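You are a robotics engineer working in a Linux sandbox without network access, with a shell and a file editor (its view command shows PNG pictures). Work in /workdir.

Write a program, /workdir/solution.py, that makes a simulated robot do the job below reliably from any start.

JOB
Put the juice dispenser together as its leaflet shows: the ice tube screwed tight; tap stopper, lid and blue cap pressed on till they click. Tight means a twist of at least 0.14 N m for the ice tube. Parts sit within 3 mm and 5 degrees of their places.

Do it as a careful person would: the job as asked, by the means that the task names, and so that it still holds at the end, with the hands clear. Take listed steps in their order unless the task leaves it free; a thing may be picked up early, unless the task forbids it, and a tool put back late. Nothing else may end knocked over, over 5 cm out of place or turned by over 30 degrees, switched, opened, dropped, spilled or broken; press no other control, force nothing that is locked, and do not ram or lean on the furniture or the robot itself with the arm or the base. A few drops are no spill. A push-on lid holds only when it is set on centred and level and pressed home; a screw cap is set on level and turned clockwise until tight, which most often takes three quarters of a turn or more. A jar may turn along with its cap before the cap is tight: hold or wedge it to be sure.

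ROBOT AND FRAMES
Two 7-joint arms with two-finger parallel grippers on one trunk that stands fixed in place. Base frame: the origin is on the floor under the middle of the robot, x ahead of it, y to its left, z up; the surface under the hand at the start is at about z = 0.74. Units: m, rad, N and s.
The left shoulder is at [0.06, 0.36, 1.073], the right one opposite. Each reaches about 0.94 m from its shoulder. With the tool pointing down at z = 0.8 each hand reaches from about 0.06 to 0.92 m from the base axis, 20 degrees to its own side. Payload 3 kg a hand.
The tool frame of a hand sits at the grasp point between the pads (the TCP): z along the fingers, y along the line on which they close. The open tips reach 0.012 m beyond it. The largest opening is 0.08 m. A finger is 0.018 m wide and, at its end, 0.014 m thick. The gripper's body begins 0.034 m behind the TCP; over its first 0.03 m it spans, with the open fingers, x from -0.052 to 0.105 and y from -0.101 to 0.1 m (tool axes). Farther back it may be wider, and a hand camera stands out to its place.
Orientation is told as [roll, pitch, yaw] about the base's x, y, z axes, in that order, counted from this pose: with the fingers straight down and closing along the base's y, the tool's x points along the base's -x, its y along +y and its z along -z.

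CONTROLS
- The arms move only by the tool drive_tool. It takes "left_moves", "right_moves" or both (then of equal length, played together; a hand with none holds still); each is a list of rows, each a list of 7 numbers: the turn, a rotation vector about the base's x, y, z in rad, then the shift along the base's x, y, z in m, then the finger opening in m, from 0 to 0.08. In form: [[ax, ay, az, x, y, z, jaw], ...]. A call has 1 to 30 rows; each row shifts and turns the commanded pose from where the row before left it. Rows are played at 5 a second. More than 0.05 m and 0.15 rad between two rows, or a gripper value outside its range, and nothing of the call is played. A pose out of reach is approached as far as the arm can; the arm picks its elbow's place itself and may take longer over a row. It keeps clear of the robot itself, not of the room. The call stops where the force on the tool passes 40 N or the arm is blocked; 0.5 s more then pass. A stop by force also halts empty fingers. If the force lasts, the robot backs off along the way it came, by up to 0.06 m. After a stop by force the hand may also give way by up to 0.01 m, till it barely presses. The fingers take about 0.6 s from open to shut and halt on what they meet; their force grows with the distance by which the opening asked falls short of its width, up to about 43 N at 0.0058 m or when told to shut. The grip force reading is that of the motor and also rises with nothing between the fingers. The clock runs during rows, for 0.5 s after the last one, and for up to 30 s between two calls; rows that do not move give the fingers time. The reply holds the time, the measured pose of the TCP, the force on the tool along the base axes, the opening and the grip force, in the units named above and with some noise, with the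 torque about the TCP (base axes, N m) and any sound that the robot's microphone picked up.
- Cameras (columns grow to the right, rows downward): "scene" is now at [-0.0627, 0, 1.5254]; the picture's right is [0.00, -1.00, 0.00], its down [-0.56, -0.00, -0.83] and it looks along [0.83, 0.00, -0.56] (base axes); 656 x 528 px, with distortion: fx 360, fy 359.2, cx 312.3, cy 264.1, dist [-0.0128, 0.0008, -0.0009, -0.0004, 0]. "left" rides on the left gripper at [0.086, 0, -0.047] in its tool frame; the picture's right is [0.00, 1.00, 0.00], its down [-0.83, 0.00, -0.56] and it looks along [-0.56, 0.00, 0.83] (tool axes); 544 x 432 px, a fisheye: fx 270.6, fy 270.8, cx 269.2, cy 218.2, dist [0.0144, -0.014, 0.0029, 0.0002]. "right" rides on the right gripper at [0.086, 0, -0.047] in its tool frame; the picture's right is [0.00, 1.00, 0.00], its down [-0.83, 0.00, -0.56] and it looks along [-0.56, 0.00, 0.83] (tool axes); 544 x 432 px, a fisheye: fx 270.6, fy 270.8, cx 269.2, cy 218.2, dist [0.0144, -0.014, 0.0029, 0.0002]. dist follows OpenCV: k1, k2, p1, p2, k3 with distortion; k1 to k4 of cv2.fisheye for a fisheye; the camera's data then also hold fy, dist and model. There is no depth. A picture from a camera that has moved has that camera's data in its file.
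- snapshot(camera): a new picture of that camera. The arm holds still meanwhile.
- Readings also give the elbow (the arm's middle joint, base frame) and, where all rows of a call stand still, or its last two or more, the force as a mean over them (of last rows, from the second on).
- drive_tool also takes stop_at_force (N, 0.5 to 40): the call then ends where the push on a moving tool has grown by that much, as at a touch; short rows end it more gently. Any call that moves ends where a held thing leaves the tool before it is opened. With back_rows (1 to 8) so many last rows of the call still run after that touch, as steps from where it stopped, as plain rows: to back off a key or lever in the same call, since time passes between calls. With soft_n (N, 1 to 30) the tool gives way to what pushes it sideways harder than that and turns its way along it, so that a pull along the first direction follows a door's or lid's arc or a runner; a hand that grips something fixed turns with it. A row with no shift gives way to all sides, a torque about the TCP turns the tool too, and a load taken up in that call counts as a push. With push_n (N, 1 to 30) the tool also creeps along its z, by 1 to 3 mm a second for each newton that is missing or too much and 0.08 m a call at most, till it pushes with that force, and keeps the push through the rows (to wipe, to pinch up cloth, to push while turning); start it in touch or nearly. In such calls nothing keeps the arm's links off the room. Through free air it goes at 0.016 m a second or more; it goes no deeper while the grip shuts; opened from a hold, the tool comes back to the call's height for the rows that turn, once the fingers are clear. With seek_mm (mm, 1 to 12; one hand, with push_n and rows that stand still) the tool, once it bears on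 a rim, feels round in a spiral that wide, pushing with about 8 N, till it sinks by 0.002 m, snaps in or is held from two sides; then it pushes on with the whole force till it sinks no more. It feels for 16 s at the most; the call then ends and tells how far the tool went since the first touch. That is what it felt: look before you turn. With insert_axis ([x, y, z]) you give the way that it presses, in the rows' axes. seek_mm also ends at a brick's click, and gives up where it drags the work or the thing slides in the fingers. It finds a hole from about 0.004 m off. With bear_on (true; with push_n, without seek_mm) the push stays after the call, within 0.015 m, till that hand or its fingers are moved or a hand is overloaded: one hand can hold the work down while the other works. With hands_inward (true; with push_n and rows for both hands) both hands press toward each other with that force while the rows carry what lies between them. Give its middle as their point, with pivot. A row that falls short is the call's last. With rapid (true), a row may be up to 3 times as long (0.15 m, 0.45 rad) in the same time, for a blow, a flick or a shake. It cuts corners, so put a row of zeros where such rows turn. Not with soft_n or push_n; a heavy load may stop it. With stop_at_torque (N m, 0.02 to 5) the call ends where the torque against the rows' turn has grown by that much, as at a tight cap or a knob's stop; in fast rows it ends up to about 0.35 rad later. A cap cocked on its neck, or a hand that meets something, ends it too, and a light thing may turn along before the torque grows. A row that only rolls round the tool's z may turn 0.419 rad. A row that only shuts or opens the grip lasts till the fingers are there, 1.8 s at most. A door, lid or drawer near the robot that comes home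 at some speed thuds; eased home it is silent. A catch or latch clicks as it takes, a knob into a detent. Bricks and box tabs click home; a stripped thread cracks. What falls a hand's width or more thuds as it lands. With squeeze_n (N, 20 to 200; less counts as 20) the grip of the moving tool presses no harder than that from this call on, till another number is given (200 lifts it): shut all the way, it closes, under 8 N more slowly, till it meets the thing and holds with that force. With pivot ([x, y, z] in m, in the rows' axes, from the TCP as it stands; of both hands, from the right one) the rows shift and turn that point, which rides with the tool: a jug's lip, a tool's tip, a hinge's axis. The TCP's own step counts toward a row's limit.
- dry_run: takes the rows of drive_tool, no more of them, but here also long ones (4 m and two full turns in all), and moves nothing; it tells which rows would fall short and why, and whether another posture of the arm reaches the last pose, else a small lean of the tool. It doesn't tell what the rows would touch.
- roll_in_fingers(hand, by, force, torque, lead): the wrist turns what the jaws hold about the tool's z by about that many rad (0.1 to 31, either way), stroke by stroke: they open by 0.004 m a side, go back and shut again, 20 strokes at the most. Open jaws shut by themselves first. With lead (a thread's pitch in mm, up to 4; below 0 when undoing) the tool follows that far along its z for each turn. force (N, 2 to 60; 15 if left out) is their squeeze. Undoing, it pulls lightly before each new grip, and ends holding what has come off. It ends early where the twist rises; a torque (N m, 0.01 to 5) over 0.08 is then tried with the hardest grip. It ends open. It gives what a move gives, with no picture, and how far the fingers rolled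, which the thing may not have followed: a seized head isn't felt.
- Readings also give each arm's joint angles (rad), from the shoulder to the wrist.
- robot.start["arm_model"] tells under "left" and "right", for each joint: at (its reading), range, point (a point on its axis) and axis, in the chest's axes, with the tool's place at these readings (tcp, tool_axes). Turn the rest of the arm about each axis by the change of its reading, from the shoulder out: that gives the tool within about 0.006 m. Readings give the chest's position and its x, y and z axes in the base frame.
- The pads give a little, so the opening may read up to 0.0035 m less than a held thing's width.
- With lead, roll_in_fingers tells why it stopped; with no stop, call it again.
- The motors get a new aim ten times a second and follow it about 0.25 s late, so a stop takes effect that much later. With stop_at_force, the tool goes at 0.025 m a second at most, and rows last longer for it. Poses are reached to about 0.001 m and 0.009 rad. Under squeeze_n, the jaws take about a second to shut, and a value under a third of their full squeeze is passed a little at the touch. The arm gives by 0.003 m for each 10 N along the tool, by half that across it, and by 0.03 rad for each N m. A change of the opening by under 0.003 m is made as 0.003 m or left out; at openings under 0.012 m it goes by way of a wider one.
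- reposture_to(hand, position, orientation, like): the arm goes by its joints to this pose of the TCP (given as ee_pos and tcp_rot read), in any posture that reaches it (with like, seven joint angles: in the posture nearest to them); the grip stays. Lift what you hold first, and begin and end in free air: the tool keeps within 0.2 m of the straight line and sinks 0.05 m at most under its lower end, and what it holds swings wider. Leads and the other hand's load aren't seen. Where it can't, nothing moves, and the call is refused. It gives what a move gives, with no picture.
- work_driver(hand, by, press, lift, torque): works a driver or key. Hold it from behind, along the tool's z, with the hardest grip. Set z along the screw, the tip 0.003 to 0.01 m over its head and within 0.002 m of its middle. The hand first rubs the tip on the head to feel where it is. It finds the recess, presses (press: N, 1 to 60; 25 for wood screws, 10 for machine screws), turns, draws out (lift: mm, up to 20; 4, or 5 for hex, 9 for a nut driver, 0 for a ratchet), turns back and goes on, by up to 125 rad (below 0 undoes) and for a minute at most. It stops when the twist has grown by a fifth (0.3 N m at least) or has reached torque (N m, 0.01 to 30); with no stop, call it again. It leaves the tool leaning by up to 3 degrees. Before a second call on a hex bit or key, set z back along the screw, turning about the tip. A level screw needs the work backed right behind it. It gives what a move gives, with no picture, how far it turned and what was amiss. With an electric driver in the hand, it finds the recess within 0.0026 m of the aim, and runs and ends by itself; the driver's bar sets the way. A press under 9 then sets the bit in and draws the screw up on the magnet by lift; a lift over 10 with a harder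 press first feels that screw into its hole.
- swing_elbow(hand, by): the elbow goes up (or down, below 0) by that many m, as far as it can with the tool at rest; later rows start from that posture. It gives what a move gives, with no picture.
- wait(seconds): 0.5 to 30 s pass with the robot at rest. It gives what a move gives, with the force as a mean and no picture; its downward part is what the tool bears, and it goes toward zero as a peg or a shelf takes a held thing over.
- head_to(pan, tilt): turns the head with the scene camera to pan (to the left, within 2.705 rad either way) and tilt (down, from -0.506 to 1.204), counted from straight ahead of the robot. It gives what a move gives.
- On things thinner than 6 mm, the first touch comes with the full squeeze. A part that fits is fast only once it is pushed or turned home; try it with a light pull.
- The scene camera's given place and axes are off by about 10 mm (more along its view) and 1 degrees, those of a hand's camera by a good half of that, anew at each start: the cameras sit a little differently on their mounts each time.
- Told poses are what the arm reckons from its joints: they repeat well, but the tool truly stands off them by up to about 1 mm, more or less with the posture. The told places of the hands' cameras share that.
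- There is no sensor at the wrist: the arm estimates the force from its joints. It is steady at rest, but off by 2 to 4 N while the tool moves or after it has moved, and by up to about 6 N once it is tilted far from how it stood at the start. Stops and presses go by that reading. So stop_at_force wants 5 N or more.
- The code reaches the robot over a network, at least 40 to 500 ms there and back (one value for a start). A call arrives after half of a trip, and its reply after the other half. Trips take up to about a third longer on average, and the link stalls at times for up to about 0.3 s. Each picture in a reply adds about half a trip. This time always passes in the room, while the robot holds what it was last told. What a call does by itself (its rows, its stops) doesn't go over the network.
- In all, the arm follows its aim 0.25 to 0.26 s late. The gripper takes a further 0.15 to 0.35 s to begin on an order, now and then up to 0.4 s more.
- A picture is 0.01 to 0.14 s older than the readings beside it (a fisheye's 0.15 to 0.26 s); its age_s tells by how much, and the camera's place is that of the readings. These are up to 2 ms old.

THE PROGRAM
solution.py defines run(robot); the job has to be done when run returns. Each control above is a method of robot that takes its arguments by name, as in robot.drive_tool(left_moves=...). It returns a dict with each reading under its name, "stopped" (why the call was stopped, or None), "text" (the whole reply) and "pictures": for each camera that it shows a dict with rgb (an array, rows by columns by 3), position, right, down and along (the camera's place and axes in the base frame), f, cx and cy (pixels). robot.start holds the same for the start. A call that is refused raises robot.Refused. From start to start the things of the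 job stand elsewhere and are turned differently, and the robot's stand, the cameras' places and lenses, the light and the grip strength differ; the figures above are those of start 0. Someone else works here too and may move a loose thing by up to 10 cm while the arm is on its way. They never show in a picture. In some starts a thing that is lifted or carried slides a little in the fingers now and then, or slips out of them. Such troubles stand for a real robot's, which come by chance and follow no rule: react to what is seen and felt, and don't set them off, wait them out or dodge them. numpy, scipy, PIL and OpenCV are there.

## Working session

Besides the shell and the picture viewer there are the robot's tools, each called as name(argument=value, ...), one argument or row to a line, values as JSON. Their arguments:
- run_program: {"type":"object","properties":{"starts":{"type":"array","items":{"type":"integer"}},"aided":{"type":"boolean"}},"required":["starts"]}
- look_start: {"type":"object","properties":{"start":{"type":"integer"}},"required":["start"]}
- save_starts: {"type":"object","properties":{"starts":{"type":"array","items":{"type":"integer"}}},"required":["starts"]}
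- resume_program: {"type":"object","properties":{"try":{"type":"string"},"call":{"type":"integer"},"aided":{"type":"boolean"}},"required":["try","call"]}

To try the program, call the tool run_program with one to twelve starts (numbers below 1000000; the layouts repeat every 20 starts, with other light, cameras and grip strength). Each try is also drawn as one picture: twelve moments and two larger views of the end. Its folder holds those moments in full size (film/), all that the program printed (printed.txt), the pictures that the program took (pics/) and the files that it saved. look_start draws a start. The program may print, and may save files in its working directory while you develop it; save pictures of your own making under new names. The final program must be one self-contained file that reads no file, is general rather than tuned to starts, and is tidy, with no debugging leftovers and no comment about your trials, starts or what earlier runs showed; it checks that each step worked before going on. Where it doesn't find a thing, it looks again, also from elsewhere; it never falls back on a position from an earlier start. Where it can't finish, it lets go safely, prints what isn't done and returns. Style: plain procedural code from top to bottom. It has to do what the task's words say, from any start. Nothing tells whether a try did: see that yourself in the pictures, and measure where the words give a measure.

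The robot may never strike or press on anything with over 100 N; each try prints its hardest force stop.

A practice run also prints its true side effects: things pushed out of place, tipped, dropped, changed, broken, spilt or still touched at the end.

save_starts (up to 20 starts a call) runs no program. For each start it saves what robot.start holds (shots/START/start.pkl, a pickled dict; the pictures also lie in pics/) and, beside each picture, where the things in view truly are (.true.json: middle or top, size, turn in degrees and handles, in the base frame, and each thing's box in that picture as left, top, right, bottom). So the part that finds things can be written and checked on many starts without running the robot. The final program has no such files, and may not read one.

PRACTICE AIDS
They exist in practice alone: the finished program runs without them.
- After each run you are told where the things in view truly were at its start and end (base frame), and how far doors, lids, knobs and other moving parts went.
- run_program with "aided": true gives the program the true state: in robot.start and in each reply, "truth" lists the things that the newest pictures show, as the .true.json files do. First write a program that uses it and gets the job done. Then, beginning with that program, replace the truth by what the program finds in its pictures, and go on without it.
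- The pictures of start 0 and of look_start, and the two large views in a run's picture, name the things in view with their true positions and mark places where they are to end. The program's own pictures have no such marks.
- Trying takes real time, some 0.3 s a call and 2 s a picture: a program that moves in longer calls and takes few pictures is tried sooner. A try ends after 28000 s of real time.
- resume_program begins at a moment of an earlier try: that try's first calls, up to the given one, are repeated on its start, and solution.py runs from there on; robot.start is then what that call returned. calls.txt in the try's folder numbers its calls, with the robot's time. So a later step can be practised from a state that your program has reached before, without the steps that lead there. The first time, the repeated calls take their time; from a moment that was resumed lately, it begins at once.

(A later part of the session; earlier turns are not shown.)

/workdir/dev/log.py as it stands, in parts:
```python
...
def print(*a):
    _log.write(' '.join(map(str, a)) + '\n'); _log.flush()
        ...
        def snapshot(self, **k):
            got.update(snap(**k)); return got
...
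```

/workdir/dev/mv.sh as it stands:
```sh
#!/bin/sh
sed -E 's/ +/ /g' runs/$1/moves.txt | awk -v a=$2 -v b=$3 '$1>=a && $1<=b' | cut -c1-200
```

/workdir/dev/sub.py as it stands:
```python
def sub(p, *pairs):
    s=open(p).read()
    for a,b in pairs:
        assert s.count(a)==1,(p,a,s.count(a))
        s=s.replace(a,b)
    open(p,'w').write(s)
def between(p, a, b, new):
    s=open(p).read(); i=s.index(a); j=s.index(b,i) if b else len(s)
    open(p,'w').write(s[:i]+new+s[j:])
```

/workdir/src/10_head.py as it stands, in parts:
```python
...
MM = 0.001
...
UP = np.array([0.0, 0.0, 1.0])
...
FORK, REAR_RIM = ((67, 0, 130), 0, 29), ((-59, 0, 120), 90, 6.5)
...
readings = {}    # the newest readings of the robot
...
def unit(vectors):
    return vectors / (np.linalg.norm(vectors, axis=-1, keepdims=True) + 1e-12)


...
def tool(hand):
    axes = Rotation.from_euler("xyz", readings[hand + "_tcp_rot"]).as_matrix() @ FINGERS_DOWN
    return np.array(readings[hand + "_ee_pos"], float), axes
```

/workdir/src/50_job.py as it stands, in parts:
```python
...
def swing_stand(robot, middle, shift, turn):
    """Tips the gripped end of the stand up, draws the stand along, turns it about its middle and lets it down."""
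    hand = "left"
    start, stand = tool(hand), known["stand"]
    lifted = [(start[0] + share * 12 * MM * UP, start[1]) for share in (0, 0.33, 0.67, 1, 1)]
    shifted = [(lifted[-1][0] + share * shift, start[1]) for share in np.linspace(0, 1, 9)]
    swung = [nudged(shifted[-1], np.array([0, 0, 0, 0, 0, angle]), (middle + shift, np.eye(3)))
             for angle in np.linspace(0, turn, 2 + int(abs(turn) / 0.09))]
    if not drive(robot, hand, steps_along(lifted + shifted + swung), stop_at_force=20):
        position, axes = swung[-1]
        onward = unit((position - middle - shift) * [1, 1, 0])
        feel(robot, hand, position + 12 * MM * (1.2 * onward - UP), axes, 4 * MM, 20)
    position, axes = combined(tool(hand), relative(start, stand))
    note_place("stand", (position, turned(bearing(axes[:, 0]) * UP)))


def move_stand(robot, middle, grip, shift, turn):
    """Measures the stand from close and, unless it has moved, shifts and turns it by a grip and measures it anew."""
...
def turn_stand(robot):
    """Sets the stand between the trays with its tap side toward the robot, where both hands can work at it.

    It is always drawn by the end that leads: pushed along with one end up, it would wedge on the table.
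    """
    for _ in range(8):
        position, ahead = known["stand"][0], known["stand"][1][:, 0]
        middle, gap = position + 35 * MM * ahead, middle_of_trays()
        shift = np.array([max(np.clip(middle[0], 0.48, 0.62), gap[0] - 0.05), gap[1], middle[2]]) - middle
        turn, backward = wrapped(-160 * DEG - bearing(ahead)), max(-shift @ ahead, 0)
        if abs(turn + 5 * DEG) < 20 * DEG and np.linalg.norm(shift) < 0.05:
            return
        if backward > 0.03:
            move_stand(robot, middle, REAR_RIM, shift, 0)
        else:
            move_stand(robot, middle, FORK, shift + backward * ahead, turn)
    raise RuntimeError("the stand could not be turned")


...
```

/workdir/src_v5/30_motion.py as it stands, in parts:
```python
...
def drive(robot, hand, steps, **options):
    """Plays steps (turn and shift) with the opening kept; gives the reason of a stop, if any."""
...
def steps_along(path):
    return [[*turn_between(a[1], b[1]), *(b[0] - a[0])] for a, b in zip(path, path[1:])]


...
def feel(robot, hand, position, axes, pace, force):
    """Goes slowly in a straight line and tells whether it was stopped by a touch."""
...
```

```bash
cd /workdir; for r in $(ls -d runs/046*); do echo $r; grep "LAB\|<call\|Trouble\|Error" $r/trace.txt | cut -c1-130; done
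```

```text
runs/046_start1001
LAB gripped shift(0.0 -13.4 0.0) turn -133 (493.0 116.0 809.0) yaw 63.0 tilt 0 open 29.0 grip 34.0 F [1.1, -1.7, -0.3]
LAB    down (479.0 101.0 809.0) yaw -67.0 tilt 0 open 29.4 grip 33.3 F [1.7, 5.7, -2.0]
LAB --- displace -70 0 0
LAB gripped shift(-70.0 0.0 0.0) turn 0 (478.0 101.0 809.0) yaw -67.0 tilt 0 open 29.0 grip 33.8 F [-2.4, -0.8, -1.2]
LAB    down (397.0 97.0 809.0) yaw -67.0 tilt 0 open 29.0 grip 33.9 F [-1.7, 1.0, -3.1]
LAB --- put back
LAB gripped shift(84.5 6.8 0.0) turn 0 (396.0 96.0 808.0) yaw -67.0 tilt 0 open 6.3 grip 33.8 F [0.0, 0.6, -0.5]
    <call 69 drive_tool t=134.0: stopped in row 13 (left hand): the held thing left the tool; the commanded pose is now the measur
LAB    down (459.0 102.0 808.0) yaw -70.0 tilt 0 open 0.0 grip 26.7 F [-1.5, 0.2, -2.1]
LAB final (459.0 102.0 808.0) yaw -70.0 tilt 0 open 49.8 grip 0.0 F [0.1, 1.0, -1.1]
LAB --- displace -60 35 0
LAB --- put back
LAB final (509.0 81.0 808.0) yaw -71.0 tilt 0 open 49.8 grip 0.0 F [0.8, -0.9, -1.8]
LAB --- displace -50 0 60
LAB gripped shift(-50.0 0.0 0.0) turn 60 (508.0 81.0 809.0) yaw -71.0 tilt 0 open 29.0 grip 33.7 F [-2.2, -2.1, -0.3]
LAB    down (457.0 71.0 808.0) yaw -13.0 tilt 0 open 29.4 grip 33.6 F [1.3, 5.8, 0.6]
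LAB --- put back
LAB gripped shift(22.1 33.0 0.0) turn 0 (457.0 71.0 808.0) yaw -13.0 tilt 0 open 6.3 grip 33.9 F [-0.2, -0.9, -1.0]
LAB    down (481.0 116.0 808.0) yaw -14.0 tilt 0 open 6.3 grip 33.7 F [-3.2, -4.7, -3.4]
LAB gripped shift(0.0 -12.9 0.0) turn -57 (482.0 115.0 809.0) yaw -14.0 tilt 0 open 29.0 grip 33.6 F [-3.2, 0.2, 3.0]
LAB    down (467.0 99.0 809.0) yaw -67.0 tilt 0 open 29.4 grip 34.5 F [-3.8, 4.2, -0.9]
LAB final (465.0 99.0 808.0) yaw -67.0 tilt 0 open 50.2 grip 0.1 F [-1.7, -1.0, -3.8]
runs/046_start1003
LAB gripped shift(-0.2 42.0 0.0) turn 20 (580.0 116.0 809.0) yaw -90.0 tilt 0 open 29.0 grip 38.7 F [-0.5, 0.8, 0.6]
LAB    down (566.0 153.0 810.0) yaw -71.0 tilt 1 open 29.0 grip 39.1 F [4.9, -2.0, -4.4]
LAB --- displace -70 0 0
LAB gripped shift(-70.0 0.0 0.0) turn 0 (565.0 152.0 809.0) yaw -71.0 tilt 0 open 29.0 grip 39.2 F [-4.9, 0.9, 7.3]
LAB    down (481.0 147.0 809.0) yaw -70.0 tilt 0 open 29.0 grip 38.8 F [-0.9, -3.2, -0.4]
LAB --- put back
LAB final (479.0 146.0 808.0) yaw -70.0 tilt 0 open 50.0 grip 0.0 F [1.3, -2.0, -0.9]
LAB --- displace -60 35 0
LAB gripped shift(-60.0 35.0 0.0) turn 0 (478.0 146.0 809.0) yaw -70.0 tilt 0 open 29.0 grip 39.3 F [0.6, -2.5, 1.1]
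    <call 69 drive_tool t=93.8: stopped in row 10 (left hand): the force on the tool passed its limit at 40 N (the readings are fr
LAB    down (443.0 161.0 816.0) yaw -71.0 tilt 5 open 29.0 grip 39.1 F [-5.0, -2.5, 4.0]
LAB --- put back
LAB gripped shift(-14.3 47.7 0.0) turn 3 (494.0 106.0 809.0) yaw -74.0 tilt 0 open 29.0 grip 38.7 F [1.1, -1.9, 2.7]
LAB    down (467.0 148.0 809.0) yaw -72.0 tilt 0 open 29.0 grip 38.9 F [4.8, -3.8, -0.4]
LAB final (467.0 148.0 808.0) yaw -72.0 tilt 0 open 50.0 grip 0.0 F [0.2, -1.8, -1.5]
LAB --- displace -50 0 60
LAB gripped shift(-50.0 0.0 0.0) turn 60 (467.0 148.0 808.0) yaw -72.0 tilt 0 open 29.0 grip 39.1 F [-0.7, -1.5, 3.6]
LAB    down (417.0 136.0 809.0) yaw -14.0 tilt 0 open 29.3 grip 38.2 F [4.1, 0.4, -0.8]
LAB --- put back
LAB gripped shift(68.4 22.4 0.0) turn 0 (417.0 136.0 808.0) yaw -14.0 tilt 0 open 6.3 grip 38.6 F [-1.7, 0.4, 0.9]
    <call 120 drive_tool t=173.7: stopped in row 5 (left hand): the force on the tool changed by as much as was asked; the command
LAB    down (466.0 172.0 808.0) yaw -19.0 tilt 0 open 0.0 grip 30.6 F [0.5, -1.5, -0.6]
LAB gripped shift(20.0 -14.3 0.0) turn -51 (466.0 172.0 809.0) yaw -19.0 tilt 0 open 29.0 grip 38.6 F [1.6, -2.0, 3.0]
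LAB    down (473.0 156.0 809.0) yaw -68.0 tilt 0 open 29.3 grip 39.3 F [0.7, 2.0, -1.6]
LAB final (473.0 156.0 808.0) yaw -68.0 tilt 0 open 50.3 grip 0.0 F [-1.0, -3.9, 0.3]
runs/046_start1006
LAB gripped shift(42.0 6.5 0.0) turn 0 (438.0 99.0 808.0) yaw -109.0 tilt 0 open 6.5 grip 39.2 F [1.2, 0.0, 0.4]
LAB    down (494.0 102.0 809.0) yaw -109.0 tilt 0 open 6.5 grip 39.0 F [-0.8, 1.8, -6.6]
LAB gripped shift(0.0 3.5 0.0) turn 39 (494.0 102.0 809.0) yaw -109.0 tilt 0 open 28.9 grip 39.4 F [1.7, -1.2, 0.3]
LAB    down (480.0 100.0 808.0) yaw -71.0 tilt 0 open 28.9 grip 38.7 F [2.1, 1.0, -1.3]
LAB --- displace -70 0 0
LAB gripped shift(-70.0 0.0 0.0) turn 0 (480.0 99.0 809.0) yaw -71.0 tilt 0 open 28.9 grip 39.1 F [-1.0, 0.4, 5.7]
LAB    down (400.0 95.0 809.0) yaw -71.0 tilt 0 open 28.9 grip 39.2 F [0.8, 1.7, -1.9]
LAB --- put back
LAB gripped shift(81.8 9.7 0.0) turn 0 (398.0 95.0 808.0) yaw -71.0 tilt 0 open 6.5 grip 38.8 F [-1.0, 0.2, 0.9]
LAB    down (492.0 109.0 809.0) yaw -71.0 tilt 0 open 6.5 grip 39.0 F [-4.6, 0.0, -0.2]
LAB final (492.0 109.0 808.0) yaw -71.0 tilt 0 open 49.6 grip 0.0 F [1.9, 0.9, 0.4]
LAB --- displace -60 35 0
LAB gripped shift(-60.0 35.0 0.0) turn 0 (492.0 109.0 809.0) yaw -72.0 tilt 0 open 28.9 grip 39.3 F [-3.2, -0.4, 5.4]
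LAB    down (420.0 140.0 809.0) yaw -72.0 tilt 0 open 28.9 grip 39.3 F [3.0, -1.6, 1.3]
LAB --- put back
LAB gripped shift(60.4 -34.6 0.0) turn 0 (420.0 140.0 808.0) yaw -72.0 tilt 0 open 6.5 grip 38.4 F [1.4, 0.2, 0.3]
LAB    down (489.0 118.0 816.0) yaw -78.0 tilt 5 open 5.8 grip 39.0 F [-3.3, 3.3, 6.0]
LAB final (491.0 119.0 808.0) yaw -77.0 tilt 0 open 50.3 grip 0.1 F [0.6, 0.0, 0.2]
LAB --- displace -50 0 60
LAB gripped shift(-50.0 0.0 0.0) turn 60 (490.0 119.0 809.0) yaw -77.0 tilt 0 open 29.2 grip 38.9 F [-2.2, 1.3, 1.9]
LAB    down (438.0 109.0 809.0) yaw -18.0 tilt 0 open 29.2 grip 39.7 F [2.2, 9.1, 6.9]
LAB --- put back
LAB gripped shift(39.0 -12.4 0.0) turn -52 (438.0 108.0 809.0) yaw -18.0 tilt 0 open 28.9 grip 38.7 F [0.5, -0.5, -0.2]
LAB    down (463.0 93.0 809.0) yaw -68.0 tilt 1 open 29.2 grip 39.1 F [-0.6, 5.1, 1.8]
LAB final (461.0 93.0 808.0) yaw -68.0 tilt 0 open 50.0 grip 0.1 F [0.7, 0.1, 1.2]
runs/046_start1009
LAB gripped shift(18.4 2.4 0.0) turn -158 (461.0 165.0 809.0) yaw 88.0 tilt 0 open 29.0 grip 44.9 F [-0.1, 0.3, 3.7]
LAB    down (468.0 168.0 809.0) yaw -67.0 tilt 1 open 29.2 grip 44.5 F [-1.4, 6.9, 9.3]
LAB --- displace -70 0 0
LAB gripped shift(-70.0 0.0 0.0) turn 0 (465.0 167.0 809.0) yaw -67.0 tilt 0 open 29.0 grip 45.2 F [-5.3, 2.2, 2.7]
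LAB    down (387.0 162.0 809.0) yaw -67.0 tilt 0 open 29.0 grip 44.2 F [4.5, 8.2, 9.8]
LAB --- put back
LAB gripped shift(91.4 6.0 0.0) turn 0 (387.0 162.0 809.0) yaw -67.0 tilt 0 open 6.3 grip 45.0 F [-3.5, -0.8, 2.9]
LAB    down (490.0 174.0 809.0) yaw -67.0 tilt 0 open 6.3 grip 45.5 F [-6.2, 1.1, 1.9]
LAB final (490.0 174.0 808.0) yaw -67.0 tilt 0 open 49.7 grip 0.0 F [-1.0, -1.6, 1.0]
LAB --- displace -60 35 0
LAB gripped shift(-60.0 35.0 0.0) turn 0 (490.0 174.0 809.0) yaw -67.0 tilt 0 open 29.2 grip 45.0 F [-3.1, 0.8, 1.0]
LAB    down (417.0 203.0 809.0) yaw -68.0 tilt 0 open 29.0 grip 44.3 F [-3.4, 0.0, 3.3]
LAB --- put back
LAB gripped shift(65.5 -34.3 0.0) turn 0 (413.0 202.0 808.0) yaw -68.0 tilt 0 open 6.3 grip 45.1 F [-3.0, -1.1, 2.7]
LAB    down (488.0 176.0 816.0) yaw -69.0 tilt 6 open 6.5 grip 44.8 F [-7.1, 1.5, 6.6]
LAB final (482.0 181.0 808.0) yaw -70.0 tilt 0 open 49.9 grip 0.0 F [-0.4, 0.1, 0.8]
LAB --- displace -50 0 60
LAB gripped shift(-50.0 0.0 0.0) turn 60 (482.0 181.0 809.0) yaw -70.0 tilt 0 open 29.0 grip 44.7 F [-6.0, 2.1, 2.5]
LAB    down (434.0 168.0 809.0) yaw -12.0 tilt 0 open 29.2 grip 45.0 F [2.5, -0.2, 5.7]
LAB --- put back
LAB gripped shift(42.5 -8.1 0.0) turn -59 (435.0 165.0 809.0) yaw -11.0 tilt 0 open 29.0 grip 45.2 F [1.1, -5.6, 0.9]
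LAB    down (463.0 153.0 809.0) yaw -69.0 tilt 0 open 29.2 grip 45.4 F [0.2, 2.5, -1.1]
LAB final (463.0 153.0 808.0) yaw -69.0 tilt 0 open 50.0 grip 0.0 F [-0.8, -0.6, 2.0]
```

```bash
cd /workdir; sh dev/mv.sh 046_start1003 62 76 | sed -E 's/q\[[^]]*\]//' | cut -c1-150; grep "call 69" runs/046_start1003/trace.txt; sed -n 64,70p runs/046_start1003/calls.txt; cat > solution.py <<'EOF'
import numpy as np
def run(robot):
    def go(rows, **k):
        r = robot.drive_tool(left_moves=[[0, 0, 0, *map(float, x), 0.0] for x in rows], **k)
        t = [e for e in robot.snapshot(camera="left").get("truth") or [] if 'stand' in e['name']][0]
        print(np.round(np.array(r["left_ee_pos"]) * 1000), r["left_wrist_force"], r["left_moment"], r["left_opening"], '|', t['centre'], t['yaw'], t['tilt'], (r["stopped"] or '')[:70])
    go([(0, 0, 0.004)] * 3 + [(0, 0, 0)] * 2)
    step = np.array([-0.06, 0.035, 0]) / 8
    for _ in range(4):
        go([step] * 2)
    side = np.array([0.34, -0.94, 0]) * 0.01
    for _ in range(3):
        go([side] * 2)
    for _ in range(3):
        go([-side] * 2)
EOF
```

```text
62 drive l t=84.1 (449.7 135.0 960.0) rot(0.1 0.1 -160.3) open 50.0 grip 0 F(-0.8 -1.8 0.6) M[ 0.17 -0.18 -0.21]  {}
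65 drive l t=86.7 (448.4 135.2 900.7) rot(0.0 0.0 -160.1) open 50.0 grip 0 F(0.0 -1.7 1.8) M[ 0.1 -0.1 -0.17]  {}
66 drive l t=88.7 (448.0 135.2 870.4) rot(-0.1 0.0 -160.1) open 50.0 grip 0 F(-0.6 -0.1 0.5) M[-0.08 -0.21 -0.22]  {'stop_at_force': 8}
67 drive l t=90.5 (447.4 135.1 870.1) rot(0.0 0.1 -160.2) open 29.0 grip 39 F(0.6 -2.5 1.1) M[ 0.08 -0.47 -0.25]  {'squeeze_n': 200}
69 drive l t=93.8 (416.9 151.7 881.6) rot(0.0 0.0 -160.8) open 29.0 grip 39 F(-5.0 -2.5 4.0) M[-0.09 -0.31 -0.38]  {'stop_at_force': 20}
71 drive l t=95.9 (416.4 151.5 881.3) rot(0.0 0.2 -160.8) open 50.0 grip 0 F(-0.2 -0.9 0.7) M[ 0.2 -0.07 -0.19]  {}
72 drive l t=96.9 (418.2 153.5 940.8) rot(0.4 -0.4 -160.8) open 50.0 grip 0 F(1.9 -0.7 -0.5) M[ 0.06 0.16 -0.19]  {}
73 drive l t=97.7 (416.2 151.0 940.7) rot(0.0 0.2 -160.7) open 50.0 grip 0 F(0.7 -2.7 0.4) M[ 0.24 0.05 -0.38]  {}
74 drive l t=98.4 (416.6 151.0 950.0) rot(0.1 0.3 -160.8) open 50.0 grip 0 F(0.8 -1.2 0.7) M[ 0.22 -0.01 -0.32]  {}
75 drive l t=103.4 (425.2 173.0 981.1) rot(-0.2 0.0 0.2) open 50.0 grip 0 F(-0.7 -1.0 -0.5) M[-0.04 -0.24 -0.33]  {}
    <call 69 drive_tool t=93.8: stopped in row 10 (left hand): the force on the tool passed its limit at 40 N (the readings are from after the stop); the commanded pose is now the measured one>
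64 85.2 s snapshot
65 86.7 s drive_tool
66 88.7 s drive_tool
67 90.5 s drive_tool
68 90.5 s snapshot
69 93.8 s drive_tool
70 93.9 s snapshot
```

resume_program(
  try="046_start1003",
  call=68,
  aided=true,
)

```text
start 1003: the program ran to its end; ended at 103 s after 22 calls; force stops 0; side effects: jd stand is still touched; picture: runs/047_start1003/film.png
truly, at the start (base frame, m): dispenser stand middle [0.58, 0.116, 0.808], turned -90.0 degrees; drip cup middle [0.447, -0.052, 0.754], turned -85.0 degrees; drip grid middle [0.457, -0.146, 0.773], turned -85.0 degrees; dispenser tank middle [0.552, 0.469, 0.811], turned -88.0 degrees; tap stopper middle [0.522, -0.106, 0.759], turned -85.0 degrees; ice tube middle [0.618, 0.351, 0.828], turned -88.0 degrees; dispenser lid middle [0.606, -0.055, 0.759], turned -85.0 degrees; ice tube cap middle [0.579, -0.181, 0.753], turned -85.0 degrees; dispenser parts tray middle [0.542, -0.109, 0.754], turned -85.0 degrees; ripe mango bottle middle [0.635, -0.51, 0.814], turned -40.0 degrees; dispenser leaflet middle [0.849, 0.141, 0.873], turned -81.0 degrees; green mango bottle middle [0.795, -0.51, 0.814], turned 10.0 degrees; green mango bottle middle [0.635, -0.595, 0.814], turned -15.0 degrees; dispenser tank tray middle [0.531, 0.428, 0.747], turned -88.0 degrees
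truly, at the end (base frame, m): dispenser stand middle [0.413, 0.178, 0.818], turned -71.0 degrees; drip cup middle [0.447, -0.052, 0.754], turned -85.0 degrees; drip grid middle [0.457, -0.146, 0.773], turned -85.0 degrees; dispenser tank middle [0.552, 0.469, 0.811], turned -88.0 degrees; tap stopper middle [0.522, -0.106, 0.759], turned -85.0 degrees; ice tube middle [0.618, 0.351, 0.828], turned -88.0 degrees; dispenser lid middle [0.606, -0.055, 0.759], turned -85.0 degrees; ice tube cap middle [0.579, -0.181, 0.753], turned -85.0 degrees; dispenser tank tray middle [0.531, 0.428, 0.747], turned -88.0 degrees; dispenser parts tray middle [0.542, -0.109, 0.754], turned -85.0 degrees; ripe mango bottle middle [0.635, -0.51, 0.814], turned -40.0 degrees; green mango bottle middle [0.635, -0.595, 0.814], turned -15.0 degrees
[448. 136. 880.] [-0.1, 0.3, -7.9] [-0.1, 0.21, -0.34] 0.029 | [0.474, 0.145, 0.815] -70.0 5 
[434. 144. 880.] [2.0, -2.8, -6.8] [0.23, 0.3, -0.47] 0.029 | [0.46, 0.153, 0.816] -71.0 5 
[418. 153. 882.] [2.1, -2.2, -9.0] [0.01, 0.38, -0.44] 0.029 | [0.443, 0.161, 0.816] -70.0 6 
[404. 161. 883.] [3.5, -3.6, -5.5] [-0.07, 0.08, -0.46] 0.029 | [0.428, 0.17, 0.817] -71.0 6 
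[388. 170. 883.] [1.8, -1.2, -5.2] [0.09, -0.09, -0.35] 0.029 | [0.413, 0.179, 0.817] -71.0 6 
[394. 152. 883.] [-2.3, 2.6, -2.0] [0.28, -0.02, -0.12] 0.029 | [0.419, 0.161, 0.817] -69.0 6 
[401. 134. 884.] [-2.6, 3.9, -2.7] [0.21, 0.25, 0.07] 0.029 | [0.425, 0.144, 0.818] -69.0 7 
[408. 115. 883.] [-1.7, 2.0, -0.9] [0.48, -0.13, 0.05] 0.029 | [0.432, 0.124, 0.817] -69.0 6 
[402. 132. 884.] [1.8, -4.6, -4.8] [0.15, -0.1, -0.59] 0.029 | [0.426, 0.14, 0.818] -71.0 7 
[395. 151. 883.] [1.3, -2.6, -3.6] [-0.19, -0.25, -0.69] 0.029 | [0.42, 0.159, 0.817] -71.0 6 
[388. 170. 883.] [-1.1, -2.8, -5.3] [-0.35, -0.26, -0.6] 0.029 | [0.413, 0.178, 0.818] -71.0 6
```

```bash
cd /workdir; cat > solution.py <<'EOF'
import numpy as np
def run(robot):
    def go(tag, rows, **k):
        r = robot.drive_tool(left_moves=[[0, 0, 0, *map(float, x), 0.0] for x in rows], **k)
        t = [e for e in robot.snapshot(camera="left").get("truth") or [] if 'stand' in e['name']][0]
        print(tag, np.round(np.array(r["left_ee_pos"]) * 1000), r["left_wrist_force"], '|', t['centre'], t['yaw'], t['tilt'], (r["stopped"] or '')[:75])
    step = np.array([-0.06, 0.035, 0]) / 8
    go('same', [(0, 0, 0.004)] * 3 + [(0, 0, 0)] * 2 + [step] * 8 + [(0, 0, 0)] * 2, stop_at_force=20)
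    side = np.array([0.34, -0.94, 0]) * 0.0075
    for k in ({'stop_at_force': 20}, {}):
        for _ in range(4):
            go('side', [side] * 8, **k)
            go('side', [-side] * 8, **k)
EOF
```

```text
(no output)
```

resume_program(
  try="046_start1003",
  call=68,
  aided=true,
)

```text
start 1003: the program ran to its end; ended at 137 s after 34 calls; force stops 1, the hardest at 40 N; side effects: jd stand is still touched; picture: runs/048_start1003/film.png
truly, at the start (base frame, m): dispenser stand middle [0.58, 0.116, 0.808], turned -90.0 degrees; drip cup middle [0.447, -0.052, 0.754], turned -85.0 degrees; drip grid middle [0.457, -0.146, 0.773], turned -85.0 degrees; dispenser tank middle [0.552, 0.469, 0.811], turned -88.0 degrees; tap stopper middle [0.522, -0.106, 0.759], turned -85.0 degrees; ice tube middle [0.618, 0.351, 0.828], turned -88.0 degrees; dispenser lid middle [0.606, -0.055, 0.759], turned -85.0 degrees; ice tube cap middle [0.579, -0.181, 0.753], turned -85.0 degrees; dispenser parts tray middle [0.542, -0.109, 0.754], turned -85.0 degrees; ripe mango bottle middle [0.635, -0.51, 0.814], turned -40.0 degrees; dispenser leaflet middle [0.849, 0.141, 0.873], turned -81.0 degrees; green mango bottle middle [0.795, -0.51, 0.814], turned 10.0 degrees; green mango bottle middle [0.635, -0.595, 0.814], turned -15.0 degrees; dispenser tank tray middle [0.531, 0.428, 0.747], turned -88.0 degrees
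truly, at the end (base frame, m): dispenser stand middle [0.392, 0.23, 0.818], turned -71.0 degrees; drip cup middle [0.447, -0.052, 0.754], turned -85.0 degrees; drip grid middle [0.457, -0.146, 0.773], turned -85.0 degrees; dispenser tank middle [0.554, 0.477, 0.811], turned -91.0 degrees; tap stopper middle [0.522, -0.106, 0.759], turned -85.0 degrees; ice tube middle [0.616, 0.356, 0.828], turned -91.0 degrees; dispenser lid middle [0.606, -0.055, 0.759], turned -85.0 degrees; ice tube cap middle [0.579, -0.181, 0.753], turned -85.0 degrees; dispenser tank tray middle [0.532, 0.438, 0.747], turned -91.0 degrees; ripe mango bottle middle [0.635, -0.51, 0.814], turned -40.0 degrees; dispenser parts tray middle [0.542, -0.109, 0.754], turned -85.0 degrees; green mango bottle middle [0.635, -0.595, 0.814], turned -15.0 degrees
same [388. 170. 883.] [1.8, -3.2, -6.9] | [0.413, 0.179, 0.817] -71.0 6 
side [408. 116. 884.] [-3.5, 4.2, 0.0] | [0.432, 0.125, 0.818] -69.0 7 
side [389. 169. 884.] [1.9, -7.4, -3.8] | [0.413, 0.177, 0.818] -71.0 7 
side [409. 115. 884.] [-2.4, 1.8, -4.6] | [0.432, 0.125, 0.818] -68.0 7 
side [388. 170. 884.] [1.2, -5.5, -3.1] | [0.412, 0.176, 0.818] -72.0 7 
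side [409. 116. 884.] [-3.6, 3.6, -3.7] | [0.432, 0.125, 0.818] -68.0 7 
side [389. 169. 884.] [3.1, -4.7, -3.5] | [0.412, 0.176, 0.818] -72.0 7 
side [409. 116. 883.] [-1.1, 3.9, -4.6] | [0.432, 0.126, 0.818] -68.0 6 
side [388. 169. 884.] [2.2, -6.8, -2.3] | [0.412, 0.176, 0.818] -72.0 7 
side [408. 117. 884.] [-1.8, 4.1, -0.7] | [0.431, 0.126, 0.818] -69.0 7 
side [389. 170. 884.] [2.0, -5.8, -3.5] | [0.413, 0.177, 0.818] -71.0 6 
side [388. 168. 884.] [2.9, -1.4, -5.6] | [0.412, 0.176, 0.818] -71.0 7 stopped in row 2 (left hand): the force on the tool passed its limit at 40 
side [368. 223. 884.] [3.5, -5.6, -3.1] | [0.392, 0.229, 0.818] -72.0 7 
side [389. 168. 885.] [-1.3, 1.6, -5.1] | [0.411, 0.178, 0.819] -69.0 7 
side [368. 223. 884.] [1.2, -5.1, -3.4] | [0.392, 0.23, 0.818] -72.0 7 
side [388. 169. 884.] [0.0, 3.0, -1.4] | [0.411, 0.178, 0.818] -69.0 7 
side [368. 222. 884.] [4.6, -4.7, -4.2] | [0.392, 0.23, 0.818] -71.0 7
```

```bash
cd /workdir; python3 - <<'EOF'
exec(open('dev/sub.py').read())
sub('src/50_job.py', ('''    if not drive(robot, hand, steps_along(lifted + shifted + swung), stop_at_force=20):
        position, axes = swung[-1]
        onward = unit((position - middle - shift) * [1, 1, 0])
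        feel(robot, hand, position + 12 * MM * (1.2 * onward - UP), axes, 4 * MM, 20)
''', '''    drive(robot, hand, steps_along(lifted + shifted + swung), stop_at_force=20)
    if readings[hand + "_opening"] > 3 * MM:
        position, axes = tool(hand)
        onward = axes @ start[1].T @ unit((start[0] - middle) * [1, 1, 0])
        feel(robot, hand, position + (position[2] - start[0][2]) * (1.2 * onward - UP), axes, 4 * MM, 20)
'''), ('''        if backward > 0.03:
            move_stand(robot, middle, REAR_RIM, shift, 0)
        else:
            move_stand(robot, middle, FORK, shift + backward * ahead, turn)
''', '''        rest = shift + backward * ahead
        if backward > 0.03 and np.linalg.norm(rest) < 0.025:
            move_stand(robot, middle, REAR_RIM, shift - rest, 0)
        else:
            move_stand(robot, middle, FORK, rest, 0 if backward > 0.03 else turn)
'''))
EOF
sh dev/mk.sh
```

```text
(no output)
```

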